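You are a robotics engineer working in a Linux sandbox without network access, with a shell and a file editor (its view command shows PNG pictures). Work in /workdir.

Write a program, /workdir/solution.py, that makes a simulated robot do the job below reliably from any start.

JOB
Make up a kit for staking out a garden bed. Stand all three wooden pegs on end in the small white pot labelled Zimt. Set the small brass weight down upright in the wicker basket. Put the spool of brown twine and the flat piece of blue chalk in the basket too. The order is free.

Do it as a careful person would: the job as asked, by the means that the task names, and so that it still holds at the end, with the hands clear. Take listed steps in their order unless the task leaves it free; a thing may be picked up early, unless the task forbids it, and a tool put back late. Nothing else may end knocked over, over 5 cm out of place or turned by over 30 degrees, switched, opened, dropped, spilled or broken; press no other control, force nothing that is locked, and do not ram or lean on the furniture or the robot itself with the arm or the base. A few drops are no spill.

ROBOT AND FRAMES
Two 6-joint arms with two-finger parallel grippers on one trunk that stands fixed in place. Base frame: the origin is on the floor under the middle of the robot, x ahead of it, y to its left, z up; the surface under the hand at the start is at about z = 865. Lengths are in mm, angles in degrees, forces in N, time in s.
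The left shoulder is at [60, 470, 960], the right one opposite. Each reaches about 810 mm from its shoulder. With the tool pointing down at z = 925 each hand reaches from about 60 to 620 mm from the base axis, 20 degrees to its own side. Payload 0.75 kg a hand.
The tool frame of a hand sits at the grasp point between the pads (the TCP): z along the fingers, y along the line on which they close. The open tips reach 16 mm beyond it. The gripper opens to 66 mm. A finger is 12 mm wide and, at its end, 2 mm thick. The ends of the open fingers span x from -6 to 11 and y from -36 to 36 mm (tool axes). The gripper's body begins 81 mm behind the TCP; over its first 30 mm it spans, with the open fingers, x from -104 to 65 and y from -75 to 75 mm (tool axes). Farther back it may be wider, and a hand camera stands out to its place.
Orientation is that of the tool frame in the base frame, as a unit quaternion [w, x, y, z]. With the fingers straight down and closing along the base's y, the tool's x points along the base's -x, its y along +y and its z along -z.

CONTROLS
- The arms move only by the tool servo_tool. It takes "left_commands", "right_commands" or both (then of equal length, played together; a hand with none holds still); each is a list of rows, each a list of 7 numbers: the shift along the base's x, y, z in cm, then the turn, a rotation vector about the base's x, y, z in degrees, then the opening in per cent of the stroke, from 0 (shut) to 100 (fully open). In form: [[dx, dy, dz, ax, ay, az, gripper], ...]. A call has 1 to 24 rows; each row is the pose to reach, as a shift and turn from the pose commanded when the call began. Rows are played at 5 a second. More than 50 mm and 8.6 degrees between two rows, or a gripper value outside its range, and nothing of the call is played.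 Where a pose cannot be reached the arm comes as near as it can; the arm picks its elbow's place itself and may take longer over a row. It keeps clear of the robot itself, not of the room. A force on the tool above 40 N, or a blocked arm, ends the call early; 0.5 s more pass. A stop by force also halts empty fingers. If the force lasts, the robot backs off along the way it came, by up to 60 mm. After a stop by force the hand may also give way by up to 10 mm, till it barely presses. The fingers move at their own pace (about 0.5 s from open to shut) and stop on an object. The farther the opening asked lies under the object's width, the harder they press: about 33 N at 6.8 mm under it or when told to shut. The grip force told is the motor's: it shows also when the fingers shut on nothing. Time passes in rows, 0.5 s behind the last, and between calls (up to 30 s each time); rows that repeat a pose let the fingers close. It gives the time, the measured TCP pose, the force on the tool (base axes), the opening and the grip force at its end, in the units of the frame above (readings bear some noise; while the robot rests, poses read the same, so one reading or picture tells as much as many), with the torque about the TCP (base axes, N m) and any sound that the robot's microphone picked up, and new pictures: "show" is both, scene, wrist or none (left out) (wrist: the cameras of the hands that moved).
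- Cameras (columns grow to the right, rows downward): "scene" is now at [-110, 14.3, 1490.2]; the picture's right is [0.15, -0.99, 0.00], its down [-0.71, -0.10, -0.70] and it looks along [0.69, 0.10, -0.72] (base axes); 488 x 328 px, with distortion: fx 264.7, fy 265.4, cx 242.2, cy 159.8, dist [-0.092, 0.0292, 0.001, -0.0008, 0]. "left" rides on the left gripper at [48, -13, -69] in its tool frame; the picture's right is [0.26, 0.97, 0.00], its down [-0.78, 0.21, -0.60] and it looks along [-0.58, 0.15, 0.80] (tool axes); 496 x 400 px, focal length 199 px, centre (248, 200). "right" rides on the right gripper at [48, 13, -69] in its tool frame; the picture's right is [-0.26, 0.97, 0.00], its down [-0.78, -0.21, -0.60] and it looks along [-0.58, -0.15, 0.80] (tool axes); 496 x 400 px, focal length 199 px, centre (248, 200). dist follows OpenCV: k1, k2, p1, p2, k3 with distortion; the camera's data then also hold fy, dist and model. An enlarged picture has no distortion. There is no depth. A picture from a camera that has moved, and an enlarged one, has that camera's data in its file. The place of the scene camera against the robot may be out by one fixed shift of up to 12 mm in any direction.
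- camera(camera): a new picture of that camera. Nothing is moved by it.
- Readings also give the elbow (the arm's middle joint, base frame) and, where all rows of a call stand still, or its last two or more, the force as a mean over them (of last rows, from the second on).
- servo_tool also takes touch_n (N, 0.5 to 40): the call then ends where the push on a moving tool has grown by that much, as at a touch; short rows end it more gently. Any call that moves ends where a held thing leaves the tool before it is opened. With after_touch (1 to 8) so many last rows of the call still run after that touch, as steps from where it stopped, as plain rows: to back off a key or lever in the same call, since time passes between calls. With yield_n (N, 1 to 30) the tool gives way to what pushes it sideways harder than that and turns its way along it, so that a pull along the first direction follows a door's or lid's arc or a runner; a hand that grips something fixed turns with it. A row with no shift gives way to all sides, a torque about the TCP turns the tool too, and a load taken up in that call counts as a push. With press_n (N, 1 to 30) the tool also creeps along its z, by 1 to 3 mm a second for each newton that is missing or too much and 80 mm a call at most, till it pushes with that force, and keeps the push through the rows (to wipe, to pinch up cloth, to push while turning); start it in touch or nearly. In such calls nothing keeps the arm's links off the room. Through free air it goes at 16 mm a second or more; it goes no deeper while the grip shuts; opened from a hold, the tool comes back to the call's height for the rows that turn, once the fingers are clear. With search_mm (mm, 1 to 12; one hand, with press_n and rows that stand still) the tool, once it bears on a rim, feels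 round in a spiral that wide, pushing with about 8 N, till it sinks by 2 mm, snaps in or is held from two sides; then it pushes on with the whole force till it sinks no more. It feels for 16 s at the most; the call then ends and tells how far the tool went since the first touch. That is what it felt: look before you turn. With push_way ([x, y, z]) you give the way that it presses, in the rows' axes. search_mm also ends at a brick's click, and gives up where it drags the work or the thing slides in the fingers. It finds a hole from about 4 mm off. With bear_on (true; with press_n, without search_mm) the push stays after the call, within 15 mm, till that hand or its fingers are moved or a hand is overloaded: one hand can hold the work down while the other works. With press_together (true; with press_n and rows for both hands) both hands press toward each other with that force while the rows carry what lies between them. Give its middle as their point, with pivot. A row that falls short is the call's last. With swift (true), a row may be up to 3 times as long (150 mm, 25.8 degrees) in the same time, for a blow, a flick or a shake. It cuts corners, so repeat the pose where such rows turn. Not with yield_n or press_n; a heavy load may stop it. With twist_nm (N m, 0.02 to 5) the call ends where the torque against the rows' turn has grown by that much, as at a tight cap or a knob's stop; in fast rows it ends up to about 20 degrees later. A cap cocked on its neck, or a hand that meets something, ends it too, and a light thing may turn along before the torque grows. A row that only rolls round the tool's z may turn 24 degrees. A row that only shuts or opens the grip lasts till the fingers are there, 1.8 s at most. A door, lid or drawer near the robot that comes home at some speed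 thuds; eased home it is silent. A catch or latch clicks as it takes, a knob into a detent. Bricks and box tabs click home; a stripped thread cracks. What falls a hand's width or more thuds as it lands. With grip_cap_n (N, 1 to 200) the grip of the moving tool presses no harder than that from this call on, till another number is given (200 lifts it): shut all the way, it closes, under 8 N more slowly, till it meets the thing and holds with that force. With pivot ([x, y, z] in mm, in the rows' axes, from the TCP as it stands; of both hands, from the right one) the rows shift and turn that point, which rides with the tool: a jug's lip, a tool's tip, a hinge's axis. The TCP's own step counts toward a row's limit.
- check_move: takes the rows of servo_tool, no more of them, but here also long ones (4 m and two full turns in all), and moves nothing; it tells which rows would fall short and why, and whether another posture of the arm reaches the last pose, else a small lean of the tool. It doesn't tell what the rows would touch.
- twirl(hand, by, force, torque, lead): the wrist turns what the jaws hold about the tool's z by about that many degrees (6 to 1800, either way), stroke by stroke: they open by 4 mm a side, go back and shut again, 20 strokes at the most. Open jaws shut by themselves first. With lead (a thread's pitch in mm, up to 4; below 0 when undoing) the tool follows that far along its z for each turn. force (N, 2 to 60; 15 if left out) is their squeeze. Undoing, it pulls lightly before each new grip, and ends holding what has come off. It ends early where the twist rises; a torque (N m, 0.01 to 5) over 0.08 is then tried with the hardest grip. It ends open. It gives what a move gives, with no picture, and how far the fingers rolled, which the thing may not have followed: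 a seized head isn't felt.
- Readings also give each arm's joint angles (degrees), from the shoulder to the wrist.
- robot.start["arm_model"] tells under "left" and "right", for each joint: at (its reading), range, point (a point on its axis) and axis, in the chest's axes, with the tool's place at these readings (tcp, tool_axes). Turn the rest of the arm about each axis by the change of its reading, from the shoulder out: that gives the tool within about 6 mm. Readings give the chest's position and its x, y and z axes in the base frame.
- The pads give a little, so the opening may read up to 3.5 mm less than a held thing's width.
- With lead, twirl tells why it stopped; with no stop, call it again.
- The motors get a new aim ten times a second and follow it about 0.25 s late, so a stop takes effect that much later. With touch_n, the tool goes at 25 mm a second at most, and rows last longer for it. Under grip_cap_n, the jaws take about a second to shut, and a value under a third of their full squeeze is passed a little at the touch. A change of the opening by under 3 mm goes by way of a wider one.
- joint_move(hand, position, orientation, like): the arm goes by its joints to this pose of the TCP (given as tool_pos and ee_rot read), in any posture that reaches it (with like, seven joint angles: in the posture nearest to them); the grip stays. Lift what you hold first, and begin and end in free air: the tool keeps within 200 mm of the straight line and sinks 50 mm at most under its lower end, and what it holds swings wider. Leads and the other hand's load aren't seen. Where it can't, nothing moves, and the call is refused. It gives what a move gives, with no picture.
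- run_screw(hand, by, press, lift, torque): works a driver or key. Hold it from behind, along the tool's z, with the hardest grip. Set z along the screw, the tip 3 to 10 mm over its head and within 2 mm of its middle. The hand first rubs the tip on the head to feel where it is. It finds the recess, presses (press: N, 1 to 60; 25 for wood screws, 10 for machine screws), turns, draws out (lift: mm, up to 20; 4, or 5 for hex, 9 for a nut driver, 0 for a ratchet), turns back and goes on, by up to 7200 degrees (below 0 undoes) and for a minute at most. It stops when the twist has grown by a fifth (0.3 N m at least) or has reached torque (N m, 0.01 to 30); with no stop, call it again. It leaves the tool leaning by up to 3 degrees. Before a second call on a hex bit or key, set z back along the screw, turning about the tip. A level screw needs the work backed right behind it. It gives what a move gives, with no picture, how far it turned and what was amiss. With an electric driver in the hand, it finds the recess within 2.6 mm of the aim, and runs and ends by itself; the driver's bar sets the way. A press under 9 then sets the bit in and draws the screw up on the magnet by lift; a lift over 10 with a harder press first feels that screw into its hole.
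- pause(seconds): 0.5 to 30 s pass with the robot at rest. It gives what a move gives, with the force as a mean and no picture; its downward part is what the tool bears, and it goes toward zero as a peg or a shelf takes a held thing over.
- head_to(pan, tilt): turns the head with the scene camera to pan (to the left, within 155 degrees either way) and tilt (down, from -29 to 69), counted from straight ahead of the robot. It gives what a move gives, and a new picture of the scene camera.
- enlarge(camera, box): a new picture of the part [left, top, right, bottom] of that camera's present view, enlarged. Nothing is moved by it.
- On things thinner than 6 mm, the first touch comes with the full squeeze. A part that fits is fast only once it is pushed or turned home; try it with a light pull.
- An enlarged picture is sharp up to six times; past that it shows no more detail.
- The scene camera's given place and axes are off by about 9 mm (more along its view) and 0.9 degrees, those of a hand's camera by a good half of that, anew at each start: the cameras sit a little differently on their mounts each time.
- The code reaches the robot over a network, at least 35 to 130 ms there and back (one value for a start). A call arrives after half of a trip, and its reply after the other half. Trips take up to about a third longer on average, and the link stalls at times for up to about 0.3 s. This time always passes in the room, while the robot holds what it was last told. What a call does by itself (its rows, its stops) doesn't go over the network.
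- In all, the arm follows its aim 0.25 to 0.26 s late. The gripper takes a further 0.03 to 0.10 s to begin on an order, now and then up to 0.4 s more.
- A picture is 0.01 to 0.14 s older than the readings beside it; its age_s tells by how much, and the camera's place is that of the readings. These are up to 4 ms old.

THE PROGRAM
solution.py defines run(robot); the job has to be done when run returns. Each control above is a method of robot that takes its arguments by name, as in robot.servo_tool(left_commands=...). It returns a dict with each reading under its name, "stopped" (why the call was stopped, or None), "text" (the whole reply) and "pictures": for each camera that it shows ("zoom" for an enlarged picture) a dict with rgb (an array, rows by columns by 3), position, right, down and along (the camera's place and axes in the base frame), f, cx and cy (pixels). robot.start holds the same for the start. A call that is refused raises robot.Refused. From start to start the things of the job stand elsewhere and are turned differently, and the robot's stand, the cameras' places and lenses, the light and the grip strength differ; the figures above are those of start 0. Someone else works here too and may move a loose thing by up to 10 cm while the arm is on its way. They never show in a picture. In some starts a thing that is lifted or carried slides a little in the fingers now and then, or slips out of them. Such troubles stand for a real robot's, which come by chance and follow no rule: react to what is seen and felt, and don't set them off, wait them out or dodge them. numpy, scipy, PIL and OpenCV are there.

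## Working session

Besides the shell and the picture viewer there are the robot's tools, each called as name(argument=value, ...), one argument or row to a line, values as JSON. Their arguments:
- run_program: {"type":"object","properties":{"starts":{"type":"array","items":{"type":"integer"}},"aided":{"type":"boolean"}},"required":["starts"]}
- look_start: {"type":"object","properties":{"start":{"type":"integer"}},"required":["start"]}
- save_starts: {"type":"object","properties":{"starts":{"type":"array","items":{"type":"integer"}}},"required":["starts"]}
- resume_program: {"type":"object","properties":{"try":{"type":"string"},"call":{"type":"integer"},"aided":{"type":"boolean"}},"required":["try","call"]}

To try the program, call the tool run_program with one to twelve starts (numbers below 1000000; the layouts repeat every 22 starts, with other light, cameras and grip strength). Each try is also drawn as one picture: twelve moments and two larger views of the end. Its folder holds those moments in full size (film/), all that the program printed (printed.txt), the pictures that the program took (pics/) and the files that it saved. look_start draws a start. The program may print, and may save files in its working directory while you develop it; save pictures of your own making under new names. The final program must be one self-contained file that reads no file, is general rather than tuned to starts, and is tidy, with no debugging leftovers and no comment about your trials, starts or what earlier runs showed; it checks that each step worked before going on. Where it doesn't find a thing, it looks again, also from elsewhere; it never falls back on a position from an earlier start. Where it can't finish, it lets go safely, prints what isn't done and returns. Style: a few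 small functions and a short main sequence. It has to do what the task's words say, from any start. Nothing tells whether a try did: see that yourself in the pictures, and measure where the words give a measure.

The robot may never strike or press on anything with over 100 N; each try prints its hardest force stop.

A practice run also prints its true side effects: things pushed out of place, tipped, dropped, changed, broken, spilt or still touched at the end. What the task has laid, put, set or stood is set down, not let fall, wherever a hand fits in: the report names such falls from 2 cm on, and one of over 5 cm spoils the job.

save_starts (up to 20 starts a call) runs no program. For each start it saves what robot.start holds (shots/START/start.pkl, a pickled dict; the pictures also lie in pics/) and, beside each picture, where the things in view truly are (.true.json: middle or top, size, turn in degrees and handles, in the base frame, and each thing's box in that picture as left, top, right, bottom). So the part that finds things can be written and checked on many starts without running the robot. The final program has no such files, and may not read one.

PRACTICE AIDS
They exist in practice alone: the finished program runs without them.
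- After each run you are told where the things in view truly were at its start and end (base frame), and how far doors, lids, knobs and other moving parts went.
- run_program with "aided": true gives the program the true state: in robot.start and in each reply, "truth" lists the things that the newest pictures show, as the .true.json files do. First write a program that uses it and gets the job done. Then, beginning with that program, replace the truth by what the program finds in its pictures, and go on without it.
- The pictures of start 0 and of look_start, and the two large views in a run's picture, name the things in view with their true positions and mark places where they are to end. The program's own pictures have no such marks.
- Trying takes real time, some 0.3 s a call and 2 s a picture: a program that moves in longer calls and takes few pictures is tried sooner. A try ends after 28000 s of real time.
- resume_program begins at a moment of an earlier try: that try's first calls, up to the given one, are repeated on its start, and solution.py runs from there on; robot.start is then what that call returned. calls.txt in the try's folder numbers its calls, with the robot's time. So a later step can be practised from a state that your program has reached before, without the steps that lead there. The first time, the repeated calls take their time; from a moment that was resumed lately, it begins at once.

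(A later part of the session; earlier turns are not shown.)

run_program(
  starts=[4,5,6,7,8,9],
  aided=true,
)

```text
start 4: the program ran to its end; ended at 758 s after 470 calls; force stops 0; side effects: none; picture: runs/010_start4/film.png
truly, at the start (base frame, mm): dolly peg middle [296.0, 413.0, 871.0], turned -136.0 degrees; spice pot top [481.0, 298.0, 869.0], turned 21.0 degrees; dolly peg middle [325.0, 301.0, 871.0], turned -84.0 degrees; dolly peg middle [385.0, 182.0, 871.0], turned -153.0 degrees; brass weight middle [494.0, -151.0, 884.0], turned 163.0 degrees; bread basket top [390.0, 10.0, 871.0], turned -90.0 degrees; spool of twine middle [271.0, -229.0, 882.0], turned 21.0 degrees; bread basket middle [390.0, 10.0, 916.0], turned -90.0 degrees; tailor's chalk middle [458.0, -358.0, 868.0], turned -33.0 degrees; rubber bung middle [350.0, -260.0, 880.0], turned -90.0 degrees; cinnamon pot middle [481.0, 298.0, 900.0], turned 21.0 degrees; juice glass middle [590.0, -390.0, 910.0], turned -90.0 degrees; egg cooker beaker middle [590.0, 165.0, 905.0], turned -90.0 degrees; orange half middle [620.0, -524.0, 892.0], turned -90.0 degrees; egg middle [583.0, 258.0, 906.0], turned -90.0 degrees; juice glass middle [600.0, -300.0, 910.0], turned -90.0 degrees
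truly, at the end (base frame, mm): dolly peg middle [487.0, 293.0, 920.0], turned 164.0 degrees; spice pot top [478.0, 298.0, 869.0], turned 24.0 degrees; dolly peg middle [468.0, 284.0, 920.0], turned 34.0 degrees; dolly peg middle [463.0, 304.0, 919.0], turned 177.0 degrees; brass weight middle [438.0, 40.0, 890.0], turned 111.0 degrees; bread basket top [392.0, 6.0, 871.0], turned -90.0 degrees; spool of twine middle [369.0, 42.0, 888.0], turned 170.0 degrees; bread basket middle [392.0, 6.0, 916.0], turned -90.0 degrees; tailor's chalk middle [411.0, 8.0, 874.0], turned -59.0 degrees; rubber bung middle [350.0, -260.0, 880.0], turned -90.0 degrees; cinnamon pot middle [478.0, 298.0, 900.0], turned 24.0 degrees; egg middle [583.0, 310.0, 906.0], turned -90.0 degrees; egg middle [583.0, 258.0, 906.0], turned -90.0 degrees; egg middle [583.0, 362.0, 906.0], turned -90.0 degrees; juice glass middle [600.0, -300.0, 910.0], turned -90.0 degrees; juice glass middle [590.0, -390.0, 910.0], turned -90.0 degrees
truly, parts that move: dishwasher start button slides from 0 (shut) to 2 (open) mm: -0 at the start, -0 to -0 on the way, -0 at the end; top kitchen drawer unit drawer slides from 0 (shut) to 475 (open) mm: 0 at the start, 0 to 0 on the way, 0 at the end; dishwasher program dial turns from 0 (shut) to 240 (open) degrees: 0 at the start, 0 to 0 on the way, 0 at the end; waffle iron switch turns from 0 (shut) to 36 (open) degrees: -0 at the start, -0 to -0 on the way, -0 at the end; second kitchen drawer unit drawer slides from 0 (shut) to 475 (open) mm: 0 at the start, 0 to 0 on the way, 0 at the end

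start 5: the program ran to its end; ended at 686 s after 437 calls; force stops 0; side effects: none; picture: runs/010_start5/film.png
truly, at the start (base frame, mm): dolly peg middle [308.0, 319.0, 871.0], turned -53.0 degrees; spice pot top [409.0, 214.0, 869.0], turned 1.0 degrees; dolly peg middle [280.0, 230.0, 871.0], turned 0.0 degrees; dolly peg middle [289.0, 182.0, 871.0], turned -28.0 degrees; brass weight middle [328.0, -165.0, 884.0], turned -36.0 degrees; bread basket top [340.0, 10.0, 871.0], turned -90.0 degrees; spool of twine middle [239.0, -141.0, 882.0], turned -144.0 degrees; bread basket middle [340.0, 10.0, 916.0], turned -90.0 degrees; tailor's chalk middle [400.0, -171.0, 868.0], turned -51.0 degrees; cinnamon pot middle [409.0, 214.0, 900.0], turned 1.0 degrees; egg cooker beaker middle [540.0, 165.0, 905.0], turned -90.0 degrees; egg middle [533.0, 258.0, 906.0], turned -90.0 degrees; rubber bung middle [300.0, -260.0, 880.0], turned -90.0 degrees; juice glass middle [540.0, -390.0, 910.0], turned -90.0 degrees; egg middle [533.0, 310.0, 906.0], turned -90.0 degrees; egg middle [533.0, 362.0, 906.0], turned -90.0 degrees
truly, at the end (base frame, mm): dolly peg middle [399.0, 202.0, 920.0], turned -57.0 degrees; spice pot top [409.0, 214.0, 869.0], turned 1.0 degrees; dolly peg middle [401.0, 225.0, 920.0], turned -60.0 degrees; dolly peg middle [421.0, 225.0, 920.0], turned -57.0 degrees; brass weight middle [339.0, -7.0, 890.0], turned -45.0 degrees; bread basket top [337.0, 8.0, 871.0], turned -87.0 degrees; spool of twine middle [324.0, 48.0, 888.0], turned -93.0 degrees; bread basket middle [337.0, 8.0, 916.0], turned -87.0 degrees; tailor's chalk middle [381.0, -10.0, 874.0], turned -166.0 degrees; rubber bung middle [300.0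, -260.0, 880.0], turned -90.0 degrees; cinnamon pot middle [409.0, 214.0, 900.0], turned 1.0 degrees; egg middle [533.0, 310.0, 906.0], turned -90.0 degrees; egg middle [533.0, 258.0, 906.0], turned -90.0 degrees; egg middle [533.0, 362.0, 906.0], turned -90.0 degrees; juice glass middle [550.0, -300.0, 910.0], turned -90.0 degrees; juice glass middle [540.0, -390.0, 910.0], turned -90.0 degrees
truly, parts that move: dishwasher start button slides from 0 (shut) to 2 (open) mm: -0 at the start, -0 to -0 on the way, -0 at the end; top kitchen drawer unit drawer slides from 0 (shut) to 475 (open) mm: 0 at the start, 0 to 0 on the way, 0 at the end; waffle iron switch turns from 0 (shut) to 36 (open) degrees: -0 at the start, -0 to -0 on the way, -0 at the end

start 6: the program ran to its end; ended at 696 s after 439 calls; force stops 0; side effects: none; picture: runs/010_start6/film.png
truly, at the start (base frame, mm): dolly peg middle [327.0, 336.0, 871.0], turned 119.0 degrees; spice pot top [508.0, 186.0, 869.0], turned -91.0 degrees; dolly peg middle [363.0, 247.0, 871.0], turned 176.0 degrees; dolly peg middle [314.0, 175.0, 871.0], turned -177.0 degrees; brass weight middle [403.0, -175.0, 884.0], turned -107.0 degrees; bread basket top [346.0, -13.0, 871.0], turned 86.0 degrees; spool of twine middle [270.0, -197.0, 882.0], turned -127.0 degrees; bread basket middle [346.0, -13.0, 916.0], turned 86.0 degrees; tailor's chalk middle [516.0, -315.0, 868.0], turned 13.0 degrees; rubber bung middle [350.0, -260.0, 880.0], turned -90.0 degrees; cinnamon pot middle [508.0, 186.0, 900.0], turned -91.0 degrees; juice glass middle [590.0, -390.0, 910.0], turned -90.0 degrees; egg cooker beaker middle [590.0, 165.0, 905.0], turned -90.0 degrees; orange half middle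 [620.0, -524.0, 892.0], turned -90.0 degrees; milk jug middle [606.0, 24.0, 922.0], turned -130.0 degrees; egg middle [583.0, 258.0, 906.0], turned -90.0 degrees
truly, at the end (base frame, mm): dolly peg middle [516.0, 175.0, 920.0], turned -103.0 degrees; spice pot top [508.0, 186.0, 869.0], turned -91.0 degrees; dolly peg middle [515.0, 194.0, 920.0], turned 77.0 degrees; dolly peg middle [495.0, 194.0, 920.0], turned 176.0 degrees; brass weight middle [396.0, -8.0, 890.0], turned -177.0 degrees; bread basket top [346.0, -13.0, 871.0], turned 86.0 degrees; spool of twine middle [333.0, 32.0, 888.0], turned -109.0 degrees; bread basket middle [346.0, -13.0, 916.0], turned 86.0 degrees; tailor's chalk middle [327.0, -16.0, 874.0], turned 89.0 degrees; rubber bung middle [350.0, -260.0, 880.0], turned -90.0 degrees; cinnamon pot middle [508.0, 186.0, 900.0], turned -91.0 degrees; egg middle [583.0, 310.0, 906.0], turned -90.0 degrees; egg middle [583.0, 258.0, 906.0], turned -90.0 degrees; egg middle [583.0, 362.0, 906.0], turned -90.0 degrees; juice glass middle [600.0, -300.0, 910.0], turned -90.0 degrees; juice glass middle [590.0, -390.0, 910.0], turned -90.0 degrees
truly, parts that move: dishwasher start button slides from 0 (shut) to 2 (open) mm: -0 at the start, -0 to -0 on the way, -0 at the end; top kitchen drawer unit drawer slides from 0 (shut) to 475 (open) mm: 0 at the start, 0 to 0 on the way, 0 at the end; second kitchen drawer unit drawer slides from 0 (shut) to 475 (open) mm: 0 at the start, 0 to 0 on the way, 0 at the end; waffle iron switch turns from 0 (shut) to 36 (open) degrees: -0 at the start, -0 to -0 on the way, -0 at the end

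start 7: the program ran to its end; ended at 1059 s after 655 calls; force stops 0; side effects: none; picture: runs/010_start7/film.png
truly, at the start (base frame, mm): dolly peg middle [350.0, 229.0, 871.0], turned 113.0 degrees; spice pot top [462.0, 89.0, 869.0], turned 88.0 degrees; dolly peg middle [377.0, 144.0, 871.0], turned -4.0 degrees; dolly peg middle [330.0, 80.0, 871.0], turned 0.0 degrees; brass weight middle [472.0, -265.0, 884.0], turned -33.0 degrees; bread basket top [390.0, -90.0, 871.0], turned -90.0 degrees; spool of twine middle [368.0, -301.0, 882.0], turned 152.0 degrees; bread basket middle [390.0, -90.0, 916.0], turned -90.0 degrees; tailor's chalk middle [485.0, -419.0, 868.0], turned 26.0 degrees; rubber bung middle [350.0, -360.0, 880.0], turned -90.0 degrees; batter jug middle [598.0, -250.0, 915.0], turned -110.0 degrees; soda bottle middle [630.0, 380.0, 968.0], turned -90.0 degrees; dishwasher program dial middle [273.0, 540.0, 747.0], turned to 0.0 degrees (shut 0.0, open 240.0); slice of bread middle [609.0, 495.0, 872.0]; milk jug middle [606.0, -76.0, 922.0], turned -130.0 degrees; cinnamon pot middle [462.0, 89.0, 900.0], turned 88.0 degrees
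truly, at the end (base frame, mm): dolly peg middle [470.0, 78.0, 920.0], turned -120.0 degrees; spice pot top [462.0, 89.0, 869.0], turned 88.0 degrees; dolly peg middle [451.0, 97.0, 920.0], turned -157.0 degrees; dolly peg middle [469.0, 98.0, 920.0], turned -120.0 degrees; brass weight middle [430.0, -46.0, 890.0], turned -65.0 degrees; bread basket top [378.0, -87.0, 871.0], turned -99.0 degrees; spool of twine middle [349.0, -61.0, 888.0], turned 169.0 degrees; bread basket middle [378.0, -87.0, 916.0], turned -99.0 degrees; tailor's chalk middle [412.0, -132.0, 874.0], turned 60.0 degrees; rubber bung middle [350.0, -360.0, 880.0], turned -90.0 degrees; cinnamon pot middle [462.0, 89.0, 900.0], turned 88.0 degrees; egg middle [583.0, 262.0, 906.0], turned -90.0 degrees; egg middle [583.0, 210.0, 906.0], turned -90.0 degrees; soda bottle middle [630.0, 380.0, 968.0], turned -90.0 degrees; batter jug middle [598.0, -250.0, 915.0], turned -110.0 degrees; egg middle [583.0, 158.0, 906.0], turned -90.0 degrees
truly, parts that move: dishwasher program dial turns from 0 (shut) to 240 (open) degrees: 0 at the start, 0 to 0 on the way, 0 at the end; dishwasher start button slides from 0 (shut) to 2 (open) mm: -0 at the start, -0 to -0 on the way, -0 at the end; top kitchen drawer unit drawer slides from 0 (shut) to 475 (open) mm: 0 at the start, 0 to 0 on the way, 0 at the end; waffle iron lid turns from 0 (shut) to 100 (open) degrees: -0 at the start, -0 to -0 on the way, -0 at the end; waffle iron switch turns from 0 (shut) to 36 (open) degrees: -0 at the start, -0 to -0 on the way, -0 at the end; second kitchen drawer unit drawer slides from 0 (shut) to 475 (open) mm: 0 at the start, 0 to 0 on the way, 0 at the end
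standing the pegs in the pot: the peg is not where it was seen
standing the pegs in the pot: the peg does not get down into the pot
putting the chalk in the basket: the chalk does not get down into the basket

start 8: the program ran to its end; ended at 799 s after 490 calls; force stops 0; side effects: none; picture: runs/010_start8/film.png
truly, at the start (base frame, mm): dolly peg middle [287.0, 235.0, 871.0], turned 61.0 degrees; spice pot top [437.0, 89.0, 869.0], turned 96.0 degrees; dolly peg middle [291.0, 126.0, 871.0], turned 18.0 degrees; dolly peg middle [290.0, 69.0, 871.0], turned 15.0 degrees; brass weight middle [411.0, -391.0, 884.0], turned -63.0 degrees; bread basket top [340.0, -90.0, 871.0], turned -90.0 degrees; spool of twine middle [280.0, -298.0, 882.0], turned -49.0 degrees; bread basket middle [340.0, -90.0, 916.0], turned -90.0 degrees; tailor's chalk middle [310.0, -428.0, 868.0], turned 71.0 degrees; rubber bung middle [300.0, -360.0, 880.0], turned -90.0 degrees; batter jug middle [548.0, -250.0, 915.0], turned -110.0 degrees; soda bottle middle [580.0, 380.0, 968.0], turned -90.0 degrees; juice glass middle [550.0, -400.0, 910.0], turned -90.0 degrees; slice of bread middle [559.0, 495.0, 872.0]; juice glass middle [540.0, -490.0, 910.0], turned -90.0 degrees; egg middle [533.0, 262.0, 906.0], turned -90.0 degrees
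truly, at the end (base frame, mm): dolly peg middle [423.0, 78.0, 920.0], turned -2.0 degrees; spice pot top [437.0, 89.0, 869.0], turned 96.0 degrees; dolly peg middle [425.0, 94.0, 920.0], turned -2.0 degrees; dolly peg middle [441.0, 97.0, 920.0], turned 97.0 degrees; brass weight middle [390.0, -95.0, 890.0], turned 19.0 degrees; bread basket top [340.0, -90.0, 871.0], turned -90.0 degrees; spool of twine middle [297.0, -80.0, 888.0], turned 39.0 degrees; bread basket middle [340.0, -90.0, 916.0], turned -90.0 degrees; tailor's chalk middle [334.0, -136.0, 874.0], turned 29.0 degrees; rubber bung middle [300.0, -360.0, 880.0], turned -90.0 degrees; egg middle [533.0, 262.0, 906.0], turned -90.0 degrees; egg middle [533.0, 210.0, 906.0], turned -90.0 degrees; soda bottle middle [580.0, 380.0, 968.0], turned -90.0 degrees; cinnamon pot middle [437.0, 89.0, 900.0], turned 96.0 degrees; batter jug middle [548.0, -250.0, 915.0], turned -110.0 degrees; juice glass middle [550.0, -400.0, 910.0], turned -90.0 degrees
truly, parts that move: dishwasher start button slides from 0 (shut) to 2 (open) mm: -0 at the start, -0 to -0 on the way, -0 at the end; top kitchen drawer unit drawer slides from 0 (shut) to 475 (open) mm: 0 at the start, 0 to 0 on the way, 0 at the end; waffle iron switch turns from 0 (shut) to 36 (open) degrees: -0 at the start, -0 to -0 on the way, -0 at the end
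putting the spool in the basket: the spool is not where it was seen

start 9: the program ran to its end; ended at 1397 s after 777 calls; force stops 0; side effects: none; picture: runs/010_start9/film.png
truly, at the start (base frame, mm): dolly peg middle [370.0, 261.0, 871.0], turned 168.0 degrees; spice pot top [386.0, 95.0, 869.0], turned -120.0 degrees; dolly peg middle [251.0, 116.0, 871.0], turned 180.0 degrees; dolly peg middle [273.0, 71.0, 871.0], turned 8.0 degrees; brass weight middle [289.0, -277.0, 884.0], turned -165.0 degrees; bread basket top [340.0, -90.0, 871.0], turned -90.0 degrees; spool of twine middle [245.0, -376.0, 882.0], turned -37.0 degrees; bread basket middle [340.0, -90.0, 916.0], turned -90.0 degrees; tailor's chalk middle [347.0, -311.0, 868.0], turned -1.0 degrees; rubber bung middle [300.0, -360.0, 880.0], turned -90.0 degrees; soda bottle middle [580.0, 380.0, 968.0], turned -90.0 degrees; batter jug middle [548.0, -250.0, 915.0], turned -110.0 degrees; milk jug middle [556.0, -76.0, 922.0], turned -130.0 degrees; slice of bread middle [559.0, 495.0, 872.0]; cinnamon pot middle [386.0, 95.0, 900.0], turned -120.0 degrees; egg middle [533.0, 262.0, 906.0], turned -90.0 degrees
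truly, at the end (base frame, mm): dolly peg middle [390.0, 83.0, 920.0], turned 81.0 degrees; spice pot top [386.0, 95.0, 869.0], turned -120.0 degrees; dolly peg middle [383.0, 109.0, 920.0], turned 81.0 degrees; dolly peg middle [273.0, 73.0, 871.0], turned 14.0 degrees; brass weight middle [382.0, -53.0, 890.0], turned -151.0 degrees; bread basket top [341.0, -90.0, 871.0], turned -90.0 degrees; spool of twine middle [388.0, -140.0, 888.0], turned -55.0 degrees; bread basket middle [341.0, -90.0, 916.0], turned -90.0 degrees; tailor's chalk middle [335.0, -130.0, 874.0], turned 153.0 degrees; rubber bung middle [300.0, -360.0, 880.0], turned -90.0 degrees; cinnamon pot middle [386.0, 95.0, 900.0], turned -120.0 degrees; egg middle [533.0, 262.0, 906.0], turned -90.0 degrees; egg middle [533.0, 210.0, 906.0], turned -90.0 degrees; soda bottle middle [580.0, 380.0, 968.0], turned -90.0 degrees; egg middle [533.0, 158.0, 906.0], turned -90.0 degrees; batter jug middle [548.0, -250.0, 915.0], turned -110.0 degrees
truly, parts that move: dishwasher start button slides from 0 (shut) to 2 (open) mm: -0 at the start, -0 to -0 on the way, -0 at the end; top kitchen drawer unit drawer slides from 0 (shut) to 475 (open) mm: 0 at the start, 0 to 0 on the way, 0 at the end; second kitchen drawer unit drawer slides from 0 (shut) to 475 (open) mm: 0 at the start, 0 to 0 on the way, 0 at the end; waffle iron switch turns from 0 (shut) to 36 (open) degrees: -0 at the start, -0 to -0 on the way, -0 at the end
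standing the pegs in the pot: the peg is not seen in the hand
standing the pegs in the pot: the peg is not seen in the hand
standing the pegs in the pot: the peg is not seen in the hand
standing the pegs in the pot: the peg is not seen in the hand
standing the pegs in the pot: the peg is not seen in the hand
standing the pegs in the pot: the peg is not seen in the hand
standing the pegs in the pot: the left hand has lost what it held
Not done: standing the pegs in the pot
```

```bash
cd /workdir && wc -l src/*.py && cat src/00_head.py src/10_view.py
```

```text
   83 src/00_head.py
  198 src/10_view.py
  219 src/20_things.py
  163 src/30_arm.py
  141 src/40_plan.py
  393 src/50_job.py
   34 src/dev.py
   32 src/exp_arm.py
 1263 total
"""Stand three pegs in the pot and put the weight, the spool and the chalk in the basket.

The joint readings are degrees off, so every hand picture is placed by matching
the grain of the counter with the scene camera's view of it.  Things are found by
fitting their outlines to the pictures.  Lengths are in mm, angles in degrees.
"""
from dataclasses import dataclass, replace
from functools import cached_property, lru_cache
from itertools import product

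import cv2
import numpy as np
from numpy.linalg import norm
from scipy import ndimage
from scipy.optimize import least_squares, minimize
from scipy.spatial import cKDTree
from scipy.spatial.transform import Rotation

COUNTER = 865.0
WORKTOP = np.array([[150.0, -640.0], [680.0, 620.0]])
UP = np.array([0.0, 0.0, 1.0])
STROKE = 66.0

# Soft limits of hue, saturation, chroma and value, with the counter taken as grey.
COLOURS = {
    "wood": ((26, 31, 48, 56), (.14, .26, .62, .72), (.12, .24, 8, 9)),
    "shaded wood": ((26, 31, 46, 54), (.2, .36, .72, .82), (.04, .1, 8, 9)),
    "brass": ((10, 16, 52, 60), (.45, .62, 8, 9), (.05, .12, 8, 9)),
    "blue": ((190, 200, 230, 240), (.18, .32, 8, 9), (.06, .16, 8, 9)),
    "wicker": ((6, 10, 27, 31), (.3, .45, 8, 9), (0, .05, 8, 9)),
    "counter": ((-2, -1, 361, 362), (-2, -1, .25, .4), (-2, -1, 8, 9), (.14, .24, 8, 9)),
}


class Failed(Exception):
    """A step did not work."""


# ---------------------------------------------------------------- geometry

def turn(axes, *angles):
    return Rotation.from_euler(axes, np.squeeze(angles), degrees=True).as_matrix()


def from_rotvec(vector):
    return Rotation.from_rotvec(vector, degrees=True).as_matrix()


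def rotvec(matrix):
    return Rotation.from_matrix(matrix).as_rotvec(degrees=True)


def swing(start, end):
    """The shortest turn that takes one direction to the other."""
    return Rotation.align_vectors([end], [start])[0].as_matrix()


def heading(vector):
    return np.degrees(np.arctan2(vector[1], vector[0]))


def pointing(yaw, pitch=0.0, roll=0.0):
    """Tool axes: fingers down, then swung by pitch toward yaw and by roll to its left."""
    return turn("ZXY", yaw, roll, 180 - pitch)


@dataclass(frozen=True)
class Pose:
    p: np.ndarray
    R: np.ndarray

    def __call__(self, points):
        return np.asarray(points) @ self.R.T + self.p

    def __matmul__(self, other):
        return Pose(self(other.p), self.R @ other.R)

    def inverse(self):
        return Pose(-self.p @ self.R, self.R.T)

    def moved(self, shift, spin=(0, 0, 0)):
        return Pose(self.p + shift, from_rotvec(spin) @ self.R)


# ---------------------------------------------------------------- pictures

@dataclass(frozen=True, eq=False)
class View:
    """A picture with the pose and matrix of its camera, the colour that the counter
    has in it, and the convex bodies that stand in the way."""
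    rgb: np.ndarray
    pose: Pose
    K: np.ndarray
    grey: np.ndarray = None
    blockers: tuple = ()

    @staticmethod
    def of(pic):
        axes = Rotation.from_matrix(np.transpose([pic["right"], pic["down"], pic["along"]]))
        K = np.array([[pic["f"], 0, pic["cx"] - .5], [0, pic["f"], pic["cy"] - .5], [0, 0, 1]])
        return View(np.asarray(pic["rgb"]), Pose(np.array(pic["position"]), axes.as_matrix()), K)

    def pixels(self, points):
        q = (np.asarray(points) - self.pose.p) @ self.pose.R
        return q[..., :2] / np.maximum(q[..., 2:], 3) * self.K[0, 0] + self.K[:2, 2]

    def ground(self, pixels, z=COUNTER):
        rays = np.insert(pixels, 2, 1, axis=-1) @ (self.pose.R @ np.linalg.inv(self.K)).T
        return self.pose.p + rays * (z - self.pose.p[2]) / np.minimum(rays[..., 2:], -1e-3)

    def from_above(self, image, area, z=COUNTER, step=1.0):
        """The image laid on a level plane; columns run along x and rows along y."""
        plane = np.c_[step * np.eye(3)[:, :2], np.r_[area[0], z] - self.pose.p]
        size = tuple(int(s / step) for s in area[1] - area[0])
        return cv2.warpPerspective(image, self.K @ self.pose.R.T @ plane, size,
                                   flags=cv2.WARP_INVERSE_MAP | cv2.INTER_LINEAR)

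    def outline(self, points):
        return cv2.convexHull(self.pixels(points).astype(np.float32))[:, 0]

    def mask(self, bodies):
        mask = np.zeros(self.rgb.shape[:2], np.uint8)
        for points in bodies:
            cv2.fillConvexPoly(mask, np.int32(self.outline(points).round()), 1)
        return mask > 0

    @cached_property
    def balanced(self):
        """The colours as multiples of the counter's."""
        return cv2.GaussianBlur(self.rgb.astype(np.float32), (0, 0), .7) / np.float32(self.grey)

    @cached_property
    def evidence(self):
        """For each colour: 1 where it shows, -1 where it doesn't, 0 where the view is blocked."""
        hue, saturation, value = cv2.split(cv2.cvtColor(self.balanced + .06, cv2.COLOR_RGB2HSV))
        channels = hue, saturation, saturation * value, value
        clear = ~self.mask(self.blockers)
        raw = {name: np.min([np.interp(c, r, [-1, 1, 1, -1]) for c, r in zip(channels, ranges)], axis=0)
               for name, ranges in COLOURS.items()}
        yellow = np.uint8((np.log(self.balanced + .025) @ [40, 40, -80] + 50).clip(0, 255))
        raw["brass on wicker"] = np.interp(yellow - np.maximum(cv2.medianBlur(yellow, 101), 95.0), [16, 38], [-1, 1])
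        return {name: clear * ndimage.grey_closing(np.float32(e), 5) for name, e in raw.items()}

    @cached_property
    def row_sums(self):
        return {name: np.cumsum(np.pad(e, 1), axis=1) for name, e in self.evidence.items()}

    @cached_property
    def whiteness(self):
        return np.log(self.balanced.min(axis=2) + .3)


def sample(image, pixels):
    return ndimage.map_coordinates(image, [pixels[..., 1], pixels[..., 0]], order=1, mode="nearest")


def around(point, radius):
    return point[:2] + radius * np.array([[-1.0, -1.0], [1.0, 1.0]])


def enlarged(robot, camera, wide, window):
    """A new picture of one window of a wide view."""
    window = np.clip(window, 0, 2 * wide.rgb.shape[1::-1]).tolist()
    pic = robot.enlarge(camera=camera, box=window)["pictures"]["zoom"]
    return replace(wide, rgb=np.asarray(pic["rgb"]), K=View.of(pic).K)


def close_up(robot, camera, wide, point, radius):
    """A new picture of what lies within radius of a point."""
    size = np.array(wide.rgb.shape[1::-1])
    half = size * np.clip(radius / norm(point - wide.pose.p) * wide.K[0, 0] / size[1], 1 / 12, .49)
    centre = wide.pixels(point).clip(half + 1, size - half - 1)
    return enlarged(robot, camera, wide, [*centre - half, *centre + half])


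def stitch(tiles):
    """One view from enlarged parts of the same camera's picture."""
    K = np.array([[950.0, 0, 820], [0, 950, 330], [0, 0, 1]])
    rgb = np.zeros((620, 1640, 3), np.uint8)
    for tile in tiles:
        cv2.warpAffine(tile.rgb, (K @ np.linalg.inv(tile.K))[:2], rgb.shape[1::-1], rgb,
                       borderMode=cv2.BORDER_TRANSPARENT)
    return replace(tiles[0], rgb=rgb, K=K)


# ---------------------------------------------------------------- calibration

def grain(view, area):
    """Marks of the counter's grain: their places and their descriptors."""
    top = view.from_above(cv2.cvtColor(view.rgb, cv2.COLOR_RGB2GRAY), area)
    keys, descriptors = cv2.SIFT_create(contrastThreshold=.01).detectAndCompute(top, None)
    places = np.reshape([k.pt for k in keys], (-1, 2)) + area[0]
    return np.insert(places, 2, COUNTER, axis=1), descriptors


def match_grain(marks, view):
    """Known marks that a hand's view shows too: their places, and their pixels in it."""
    centre = view.pose.p + 110 * view.pose.R[:, 2]
    near = abs(marks[0] - centre)[:, :2].max(axis=1) < 260
    places, descriptors = grain(view, around(centre, 230))
    pairs = []
    if len(places) > 30 and near.sum() > 30:
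        pairs = cv2.BFMatcher().knnMatch(descriptors, marks[1][near], k=2)
        pairs = np.array([(a.queryIdx, a.trainIdx) for a, b in pairs if a.distance < .75 * b.distance])
    if len(pairs) > 30:
        here, there = places[pairs[:, 0]], marks[0][near][pairs[:, 1]]
        agree = cv2.findHomography(here[:, :2], there[:, :2], cv2.RANSAC, 1.0)[1].ravel() > 0
        if agree.sum() > 30:
            every = 1 + agree.sum() // 400
            return there[agree][::every], view.pixels(here[agree][::every])
    raise Failed("the counter's grain is not in view")


def locate(marks, view):
    """The view with its camera's true pose and the counter's colour."""
    places, pixels = match_grain(marks, view)

    def shifted(x):
        return replace(view, pose=view.pose.moved(x[:3], x[3:]))

    best = least_squares(lambda x: (shifted(x).ground(pixels) - places)[:, :2].ravel(),
                         np.zeros(6), loss="soft_l1", f_scale=.3)
    return replace(shifted(best.x), grey=colour_at(view, pixels))


def colour_at(view, pixels):
    smooth = cv2.blur(view.rgb.astype(np.float32), (9, 9))
    colours = np.transpose([sample(smooth[..., c], pixels) for c in range(3)]) + 1
    level = colours.mean(axis=1, keepdims=True)
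    return np.median(colours / level, axis=0) * np.median(level)


def calibrate_scene(scene, hand_views):
    """The scene view, placed so that it and the hands' views agree on the counter's plane,
    and the colour that the counter has in it under each hand."""
    marks = grain(scene, WORKTOP)
    matches = [match_grain(marks, view) for view in hand_views]

    def shifted(view, x):
        return replace(view, pose=view.pose.moved(x[:3], x[3:]))

    def misfit(x):
        own, *others = x.reshape(-1, 6)
        parts = [own / [9, 9, 9, 1, 1, 1]]
        for view, (places, pixels), other in zip(hand_views, matches, others):
            gap = shifted(view, other).pixels(shifted(scene, own).ground(scene.pixels(places))) - pixels
            fingertips = other[:3] + np.cross(np.radians(other[3:]), 85 * view.pose.R[:, 2])
            parts += [gap.ravel() / .4, fingertips / 3, other[3:] / 5]
        return np.concatenate(parts)

    best = least_squares(misfit, np.zeros(6 + 6 * len(hand_views)))
    return shifted(scene, best.x[:6]), [colour_at(scene, scene.pixels(places)) for places, _ in matches]


def find_corner(light, corner, edges, reach):
    """Where a dark corner with these two edges lies, within reach of a first guess."""
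    def contrast(at, edge, other):
        out = np.array([edge[1], -edge[0]]) / norm(edge)
        out *= -1.2 * np.sign(out @ other)
        line = at[:, None] + np.linspace(.1, 1, 16)[:, None] * edge
        return np.tanh(1.5 * (sample(light, line + out) - sample(light, line - out))).mean(axis=1).clip(0)

    for radius, step in ((reach, 1.0), (1.5, .2)):
        at = corner + np.mgrid[-radius:radius:step, -radius:radius:step].reshape(2, -1).T
        corner = at[np.argmax(contrast(at, *edges) * contrast(at, *edges[::-1]))]
    return corner


def calibrate_mount(view, tool):
    """The pose of a hand's camera in the tool frame, from where it sees the open fingertips."""
    view = replace(view, pose=tool.inverse() @ view.pose)
    light = np.log(ndimage.gaussian_filter(np.float32(view.rgb.max(axis=2)), .7) + 30)
    tips, seen = np.array([[10, -STROKE / 2, 16], [10, STROKE / 2, 16]]), []
    for tip in tips:
        corner, *ends = view.pixels([tip, tip + [-11, 0, 0], tip + [3.3, np.sign(tip[1]) * 9, -18]])
        seen.append(find_corner(light, corner, ends - corner, .22 * view.K[0, 0]))
    best = least_squares(lambda x: (view.pixels(tips - x) - seen).ravel(), np.zeros(3))
    if abs(best.fun).max() > 4:
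        raise Failed("the fingertips are not seen clearly")
    return view.pose.moved(best.x)
```

```bash
cd /workdir && cat src/20_things.py
```

```text
# ---------------------------------------------------------------- things

def ring(z, rx, ry=None, count=12):
    angles = np.linspace(0, 2 * np.pi, count, endpoint=False)
    return np.c_[rx * np.cos(angles), (ry or rx) * np.sin(angles), np.full(count, z)]


def lathed(*profile):
    return np.vstack([ring(*section) for section in profile])


def box(xs, ys, zs):
    return np.stack(np.meshgrid(xs, ys, zs), axis=-1).reshape(-1, 3).astype(float)


def rounded_square(z, half):
    points = ring(0, 1, count=48)
    return half * points / norm(points, 8, axis=1, keepdims=True) + z * UP


def cloud(parts, count=400):
    """Points spread through convex parts, most of them near the faces."""
    random = np.random.default_rng(0)
    return np.vstack([random.dirichlet(np.full(len(p), 1.2 / len(p)), count) @ p for p in parts])


@dataclass(frozen=True, eq=False)
class Kind:
    """What a thing looks like: its colours on and off the counter, and convex parts round its middle,
    with its own axis along z. Each rest is a way to lie still: the tilt of that axis and the height
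    of the middle. It is pinched at one of the given places along the axis, upright at the first."""
    name: str
    colours: tuple
    parts: tuple
    rests: tuple
    pinches: tuple = (0,)


PEG = Kind("peg", ("wood", "shaded wood"), (lathed((-50, 6), (50, 6)),), ((90, 6),), (34, -34, 0))
WEIGHT = Kind("weight", ("brass", "brass on wicker"),
              (lathed((-19, 12), (3, 12), (7, 5)), lathed((9, 5), (14, 6), (19, 3))), ((0, 19), (90, 12)), (-10, -3))
SPOOL = Kind("spool", ("wood", "wood"), (lathed((-17, 12.7), (17, 12.7)),), ((0, 17), (90, 13)), (-5,))
CHALK = Kind("chalk", ("blue", "blue"), (box((-3.5, 3.5), (-14.5, 14.5), (-21.5, 21.5)),), ((90, 3.5),))
POT = Kind("pot", (), (np.vstack([rounded_square(-35, 28), rounded_square(35, 28)]),), ((0, 35),))
BASKET = Kind("basket", ("wicker",), (lathed((-51, 97, 87, 40), (48, 138.5, 124, 40)),), ((0, 51),))

POT_FLOOR, BASKET_FLOOR = COUNTER + 4, COUNTER + 6
POT_WALL = np.vstack([rounded_square(z, half) for z in range(-35, 36, 7) for half in (24, 28)])
BASKET_WALL = lathed(*[(z, 118 + .42 * z + out, 106 + .37 * z + out, 100)
                       for z in range(-44, 53, 8) for out in (-6, 3)])


@dataclass(frozen=True, eq=False)
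class Thing:
    kind: Kind
    pose: Pose

    @property
    def axis(self):
        return self.pose.R[:, 2]

    @property
    def upright(self):
        return abs(self.axis[2]) > .7

    @property
    def bottom(self):
        return np.vstack(self.parts())[:, 2].min()

    @property
    def colour(self):
        return self.kind.colours[int(self.bottom > COUNTER + 2)]

    def parts(self, margin=0.0):
        return [self.pose(p * (1 + margin / abs(p).max(axis=0))) for p in self.kind.parts]

    def distance(self, other):
        """How far the farthest bit of this thing lies from the other."""
        return cKDTree(np.vstack(other.parts())).query(np.vstack(self.parts()))[0].max()


def coverage(view, thing):
    """The evidence for the thing's colour, summed over the pixels within its outline."""
    total = 0.0
    for part in thing.parts():
        corners = view.outline(part)
        edges = np.roll(corners, -1, axis=0) - corners
        line = corners[:, None] + np.linspace(.01, .99, 50)[:, None] * edges[:, None]
        total += sample(view.row_sums[thing.colour], line + [.5, 1]).mean(axis=1) @ edges[:, 1]
    return total


def agreement(views, thing):
    """From 0 to 1, how well the thing's colour fills its outline and ends there."""
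    hit, miss, on_counter = 0.0, 0.0, thing.bottom < COUNTER + 2
    for view in views:
        own = view.evidence[thing.colour]
        inside, edge, near = (view.mask(thing.parts(margin)) for margin in (0, 2, 11))
        stray = ((own > 0) | (on_counter & (view.evidence["counter"] < 0))) & near & ~edge
        size = 1 + cv2.contourArea(view.outline(np.vstack(thing.parts())))
        hit += (own[inside] > 0).sum() / size
        miss += ((own[inside] < 0).sum() + stray.sum()) / size
    return hit / max(hit + miss, .6)


def fit(views, thing, ways=np.eye(6)[[0, 1, 5]]):
    """The thing, moved by a mix of the given ways (shift and spin) to where it fits best."""
    sizes = [1 + cv2.contourArea(view.outline(thing.parts()[0])) for view in views]

    def moved(x):
        return replace(thing, pose=thing.pose.moved(*np.split(x @ ways, 2)))

    def cost(x):
        trial = moved(x)
        return 1e-4 * x @ x - sum(coverage(view, trial) / size for view, size in zip(views, sizes))

    x = np.zeros(len(ways))
    for spread in (4, 1.5):
        start = x + spread * np.eye(len(x) + 1, len(x), -1)
        x = minimize(cost, x, method="Nelder-Mead", options=dict(initial_simplex=start, xatol=.1, fatol=1e-3)).x
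    return moved(x)


def peaks(maps, area, step, count):
    """The highest local peaks of a stack of score maps, as (place, index of the map)."""
    best = np.max(maps, axis=0)
    rows, columns = np.nonzero((best == ndimage.maximum_filter(best, 9)) & (best > .02))
    order = np.argsort(-best[rows, columns])[:count]
    return [(area[0] + step * np.array([c, r]), np.argmax([m[r, c] for m in maps]))
            for r, c in zip(rows[order], columns[order])]


def candidates(kind, rest, views, area, floor):
    """Likely poses of a thing in one rest, from its footprint's match with the views."""
    step, z, colour = 2.0, floor + rest[1], kind.colours[floor > COUNTER]
    top = np.mean([v.from_above(v.evidence[colour].clip(0), area, z, step) for v in views], axis=0)
    turns = [turn("ZY", yaw, rest[0]) for yaw in range(0, 180, 10 if rest[0] else 30)]
    half, maps = int(norm(kind.parts[0], axis=1).max() / step) + 5, []
    for R in turns:
        kernel = np.zeros((2 * half + 1,) * 2, np.float32)
        for margin, weight in ((6, -1), (0, 1)):
            corners = Thing(kind, Pose(np.zeros(3), R)).parts(margin)[0][:, :2] / step + half
            cv2.fillConvexPoly(kernel, cv2.convexHull(np.int32(corners.round())), weight)
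        maps.append(cv2.filter2D(top, -1, kernel / (kernel > 0).sum(), borderType=cv2.BORDER_CONSTANT))
    flips = (0, 180) if kind is WEIGHT and rest[0] else (0,)
    return [Thing(kind, Pose(np.r_[place, z], turn("Z", flip) @ turns[i]))
            for place, i in peaks(maps, area, step, 8) for flip in flips]


def find(kind, views, area, floor=COUNTER, least=.6):
    """All things of that kind that the views show in the area, the best match first."""
    fitted = [fit(views, thing) for rest in kind.rests for thing in candidates(kind, rest, views, area, floor)]
    scores, found = [agreement(views, thing) + .04 * thing.upright for thing in fitted], []
    for score, thing in sorted(zip(scores, fitted), key=lambda pair: -pair[0]):
        if score > least and all(norm(thing.pose.p - other.pose.p) > (10 if kind is PEG else 25) for other in found):
            found.append(thing)
            note("found", kind.name, thing.pose.p, thing.axis, round(score, 2))
    return found


def pot_contrast(view, places, yaw):
    """How clearly a white square rim shows round each of these places."""
    inner, rim, outer = (sample(view.whiteness, view.pixels(places[:, None] + rounded_square(34.5, half) @ turn("Z", -yaw)))
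                         for half in (22.5, 26, 29.5))
    return (np.tanh(4 * (rim - inner)) + np.tanh(4 * (rim - outer))).mean(axis=1) / 2


def find_pot(view, area):
    """The pot, known by its rim, in a list; that is empty where the view shows none in the area."""
    z, step = COUNTER + 35, 1.5
    top = view.from_above(view.whiteness, area, z + 34.5, step)
    top = np.tanh(4 * (top - cv2.GaussianBlur(top, (0, 0), 3)))
    yaws, maps = np.arange(0, 90, 6), []
    for yaw in yaws:
        corners = (rounded_square(0, 26) @ turn("Z", -yaw))[:, :2] / step + 25
        kernel = cv2.polylines(np.zeros((51, 51), np.float32), [np.int32(corners.round())], True, 1)
        maps.append(cv2.filter2D(top, -1, kernel / kernel.sum(), borderType=cv2.BORDER_CONSTANT))
    best, found = .3, []
    for place, i in peaks(maps, area, step, 8):
        places = np.r_[place, z] + box(np.arange(-2.5, 2.6, .5), np.arange(-2.5, 2.6, .5), [0])
        for yaw in yaws[i] + np.arange(-6, 6.1, 1.5):
            contrast = pot_contrast(view, places, yaw)
            if contrast.max() > best:
                best, found = contrast.max(), [Thing(POT, Pose(places[contrast.argmax()], turn("Z", yaw)))]
    note("pot", found and found[0].pose.p, round(best, 2))
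    return found


def find_held_peg(views, guess):
    """The pose of the peg that hangs in a hand, near a guess. A lean within the noise is left as guessed."""
    ways = np.diag([1, 1, 1, 1.2, 1.2, 0])[:5]
    trials = [replace(guess, pose=guess.pose.moved(shift)) for shift in (np.zeros(3), *ring(0, 12, count=4))]
    peg = max((fit(views, trial, ways) for trial in trials), key=lambda peg: agreement(views, peg) - peg.distance(guess) / 300)
    note("held peg", peg.pose.p, peg.pose.p - guess.pose.p, rotvec(peg.pose.R @ guess.pose.R.T), [round(agreement([v], peg), 2) for v in views])
    if min(agreement([view], peg) for view in views) < .2:
        raise Failed("the peg is not seen in the hand")
    foot = -50 * np.sign(guess.axis[2]) * UP
    return peg.pose if peg.axis @ guess.axis < .998 else guess.pose.moved(peg.pose(foot) - guess.pose(foot))


def pegs_in(pot, top, side):
    """The pegs that stand in the pot, from a view into it and one of their upper ends."""
    spots = box(np.linspace(-18, 18, 13), np.linspace(-18, 18, 13), [0])
    feet, necks = (pot.pose(ends + z * UP) for ends, z in zip(np.swapaxes(list(product(spots, spots)), 0, 1), (-31, 35)))
    axes = (necks - feet) / norm(necks - feet, axis=1, keepdims=True)
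    points = (feet + np.linspace(100, 16, 15)[:, None, None] * axes)[:, None] + ring(0, 4.5, count=6)[:, None]
    lengths, pegs = norm(top.ground(top.pixels(feet + 100 * axes)) - feet, axis=1), []
    while len(pegs) < 3:
        known = [part for peg in pegs for part in peg.parts(2.5)]
        scores = sum(weight * sample(view.evidence["shaded wood"] * ~view.mask(known), view.pixels(points[:rows])).mean(axis=(0, 1))
                     for view, rows, weight in ((top, 15, 1), (side, 5, .5)))
        best = np.argmax(scores * (1 + lengths / 100) - norm(axes[:, :2], axis=1))
        note("in pot", scores[best], feet[best] + 51 * axes[best], 10 * axes[best])
        if scores[best] < .4:
            break
        pegs.append(Thing(PEG, Pose(feet[best] + 51 * axes[best], swing(UP, axes[best]))))
    return pegs
```

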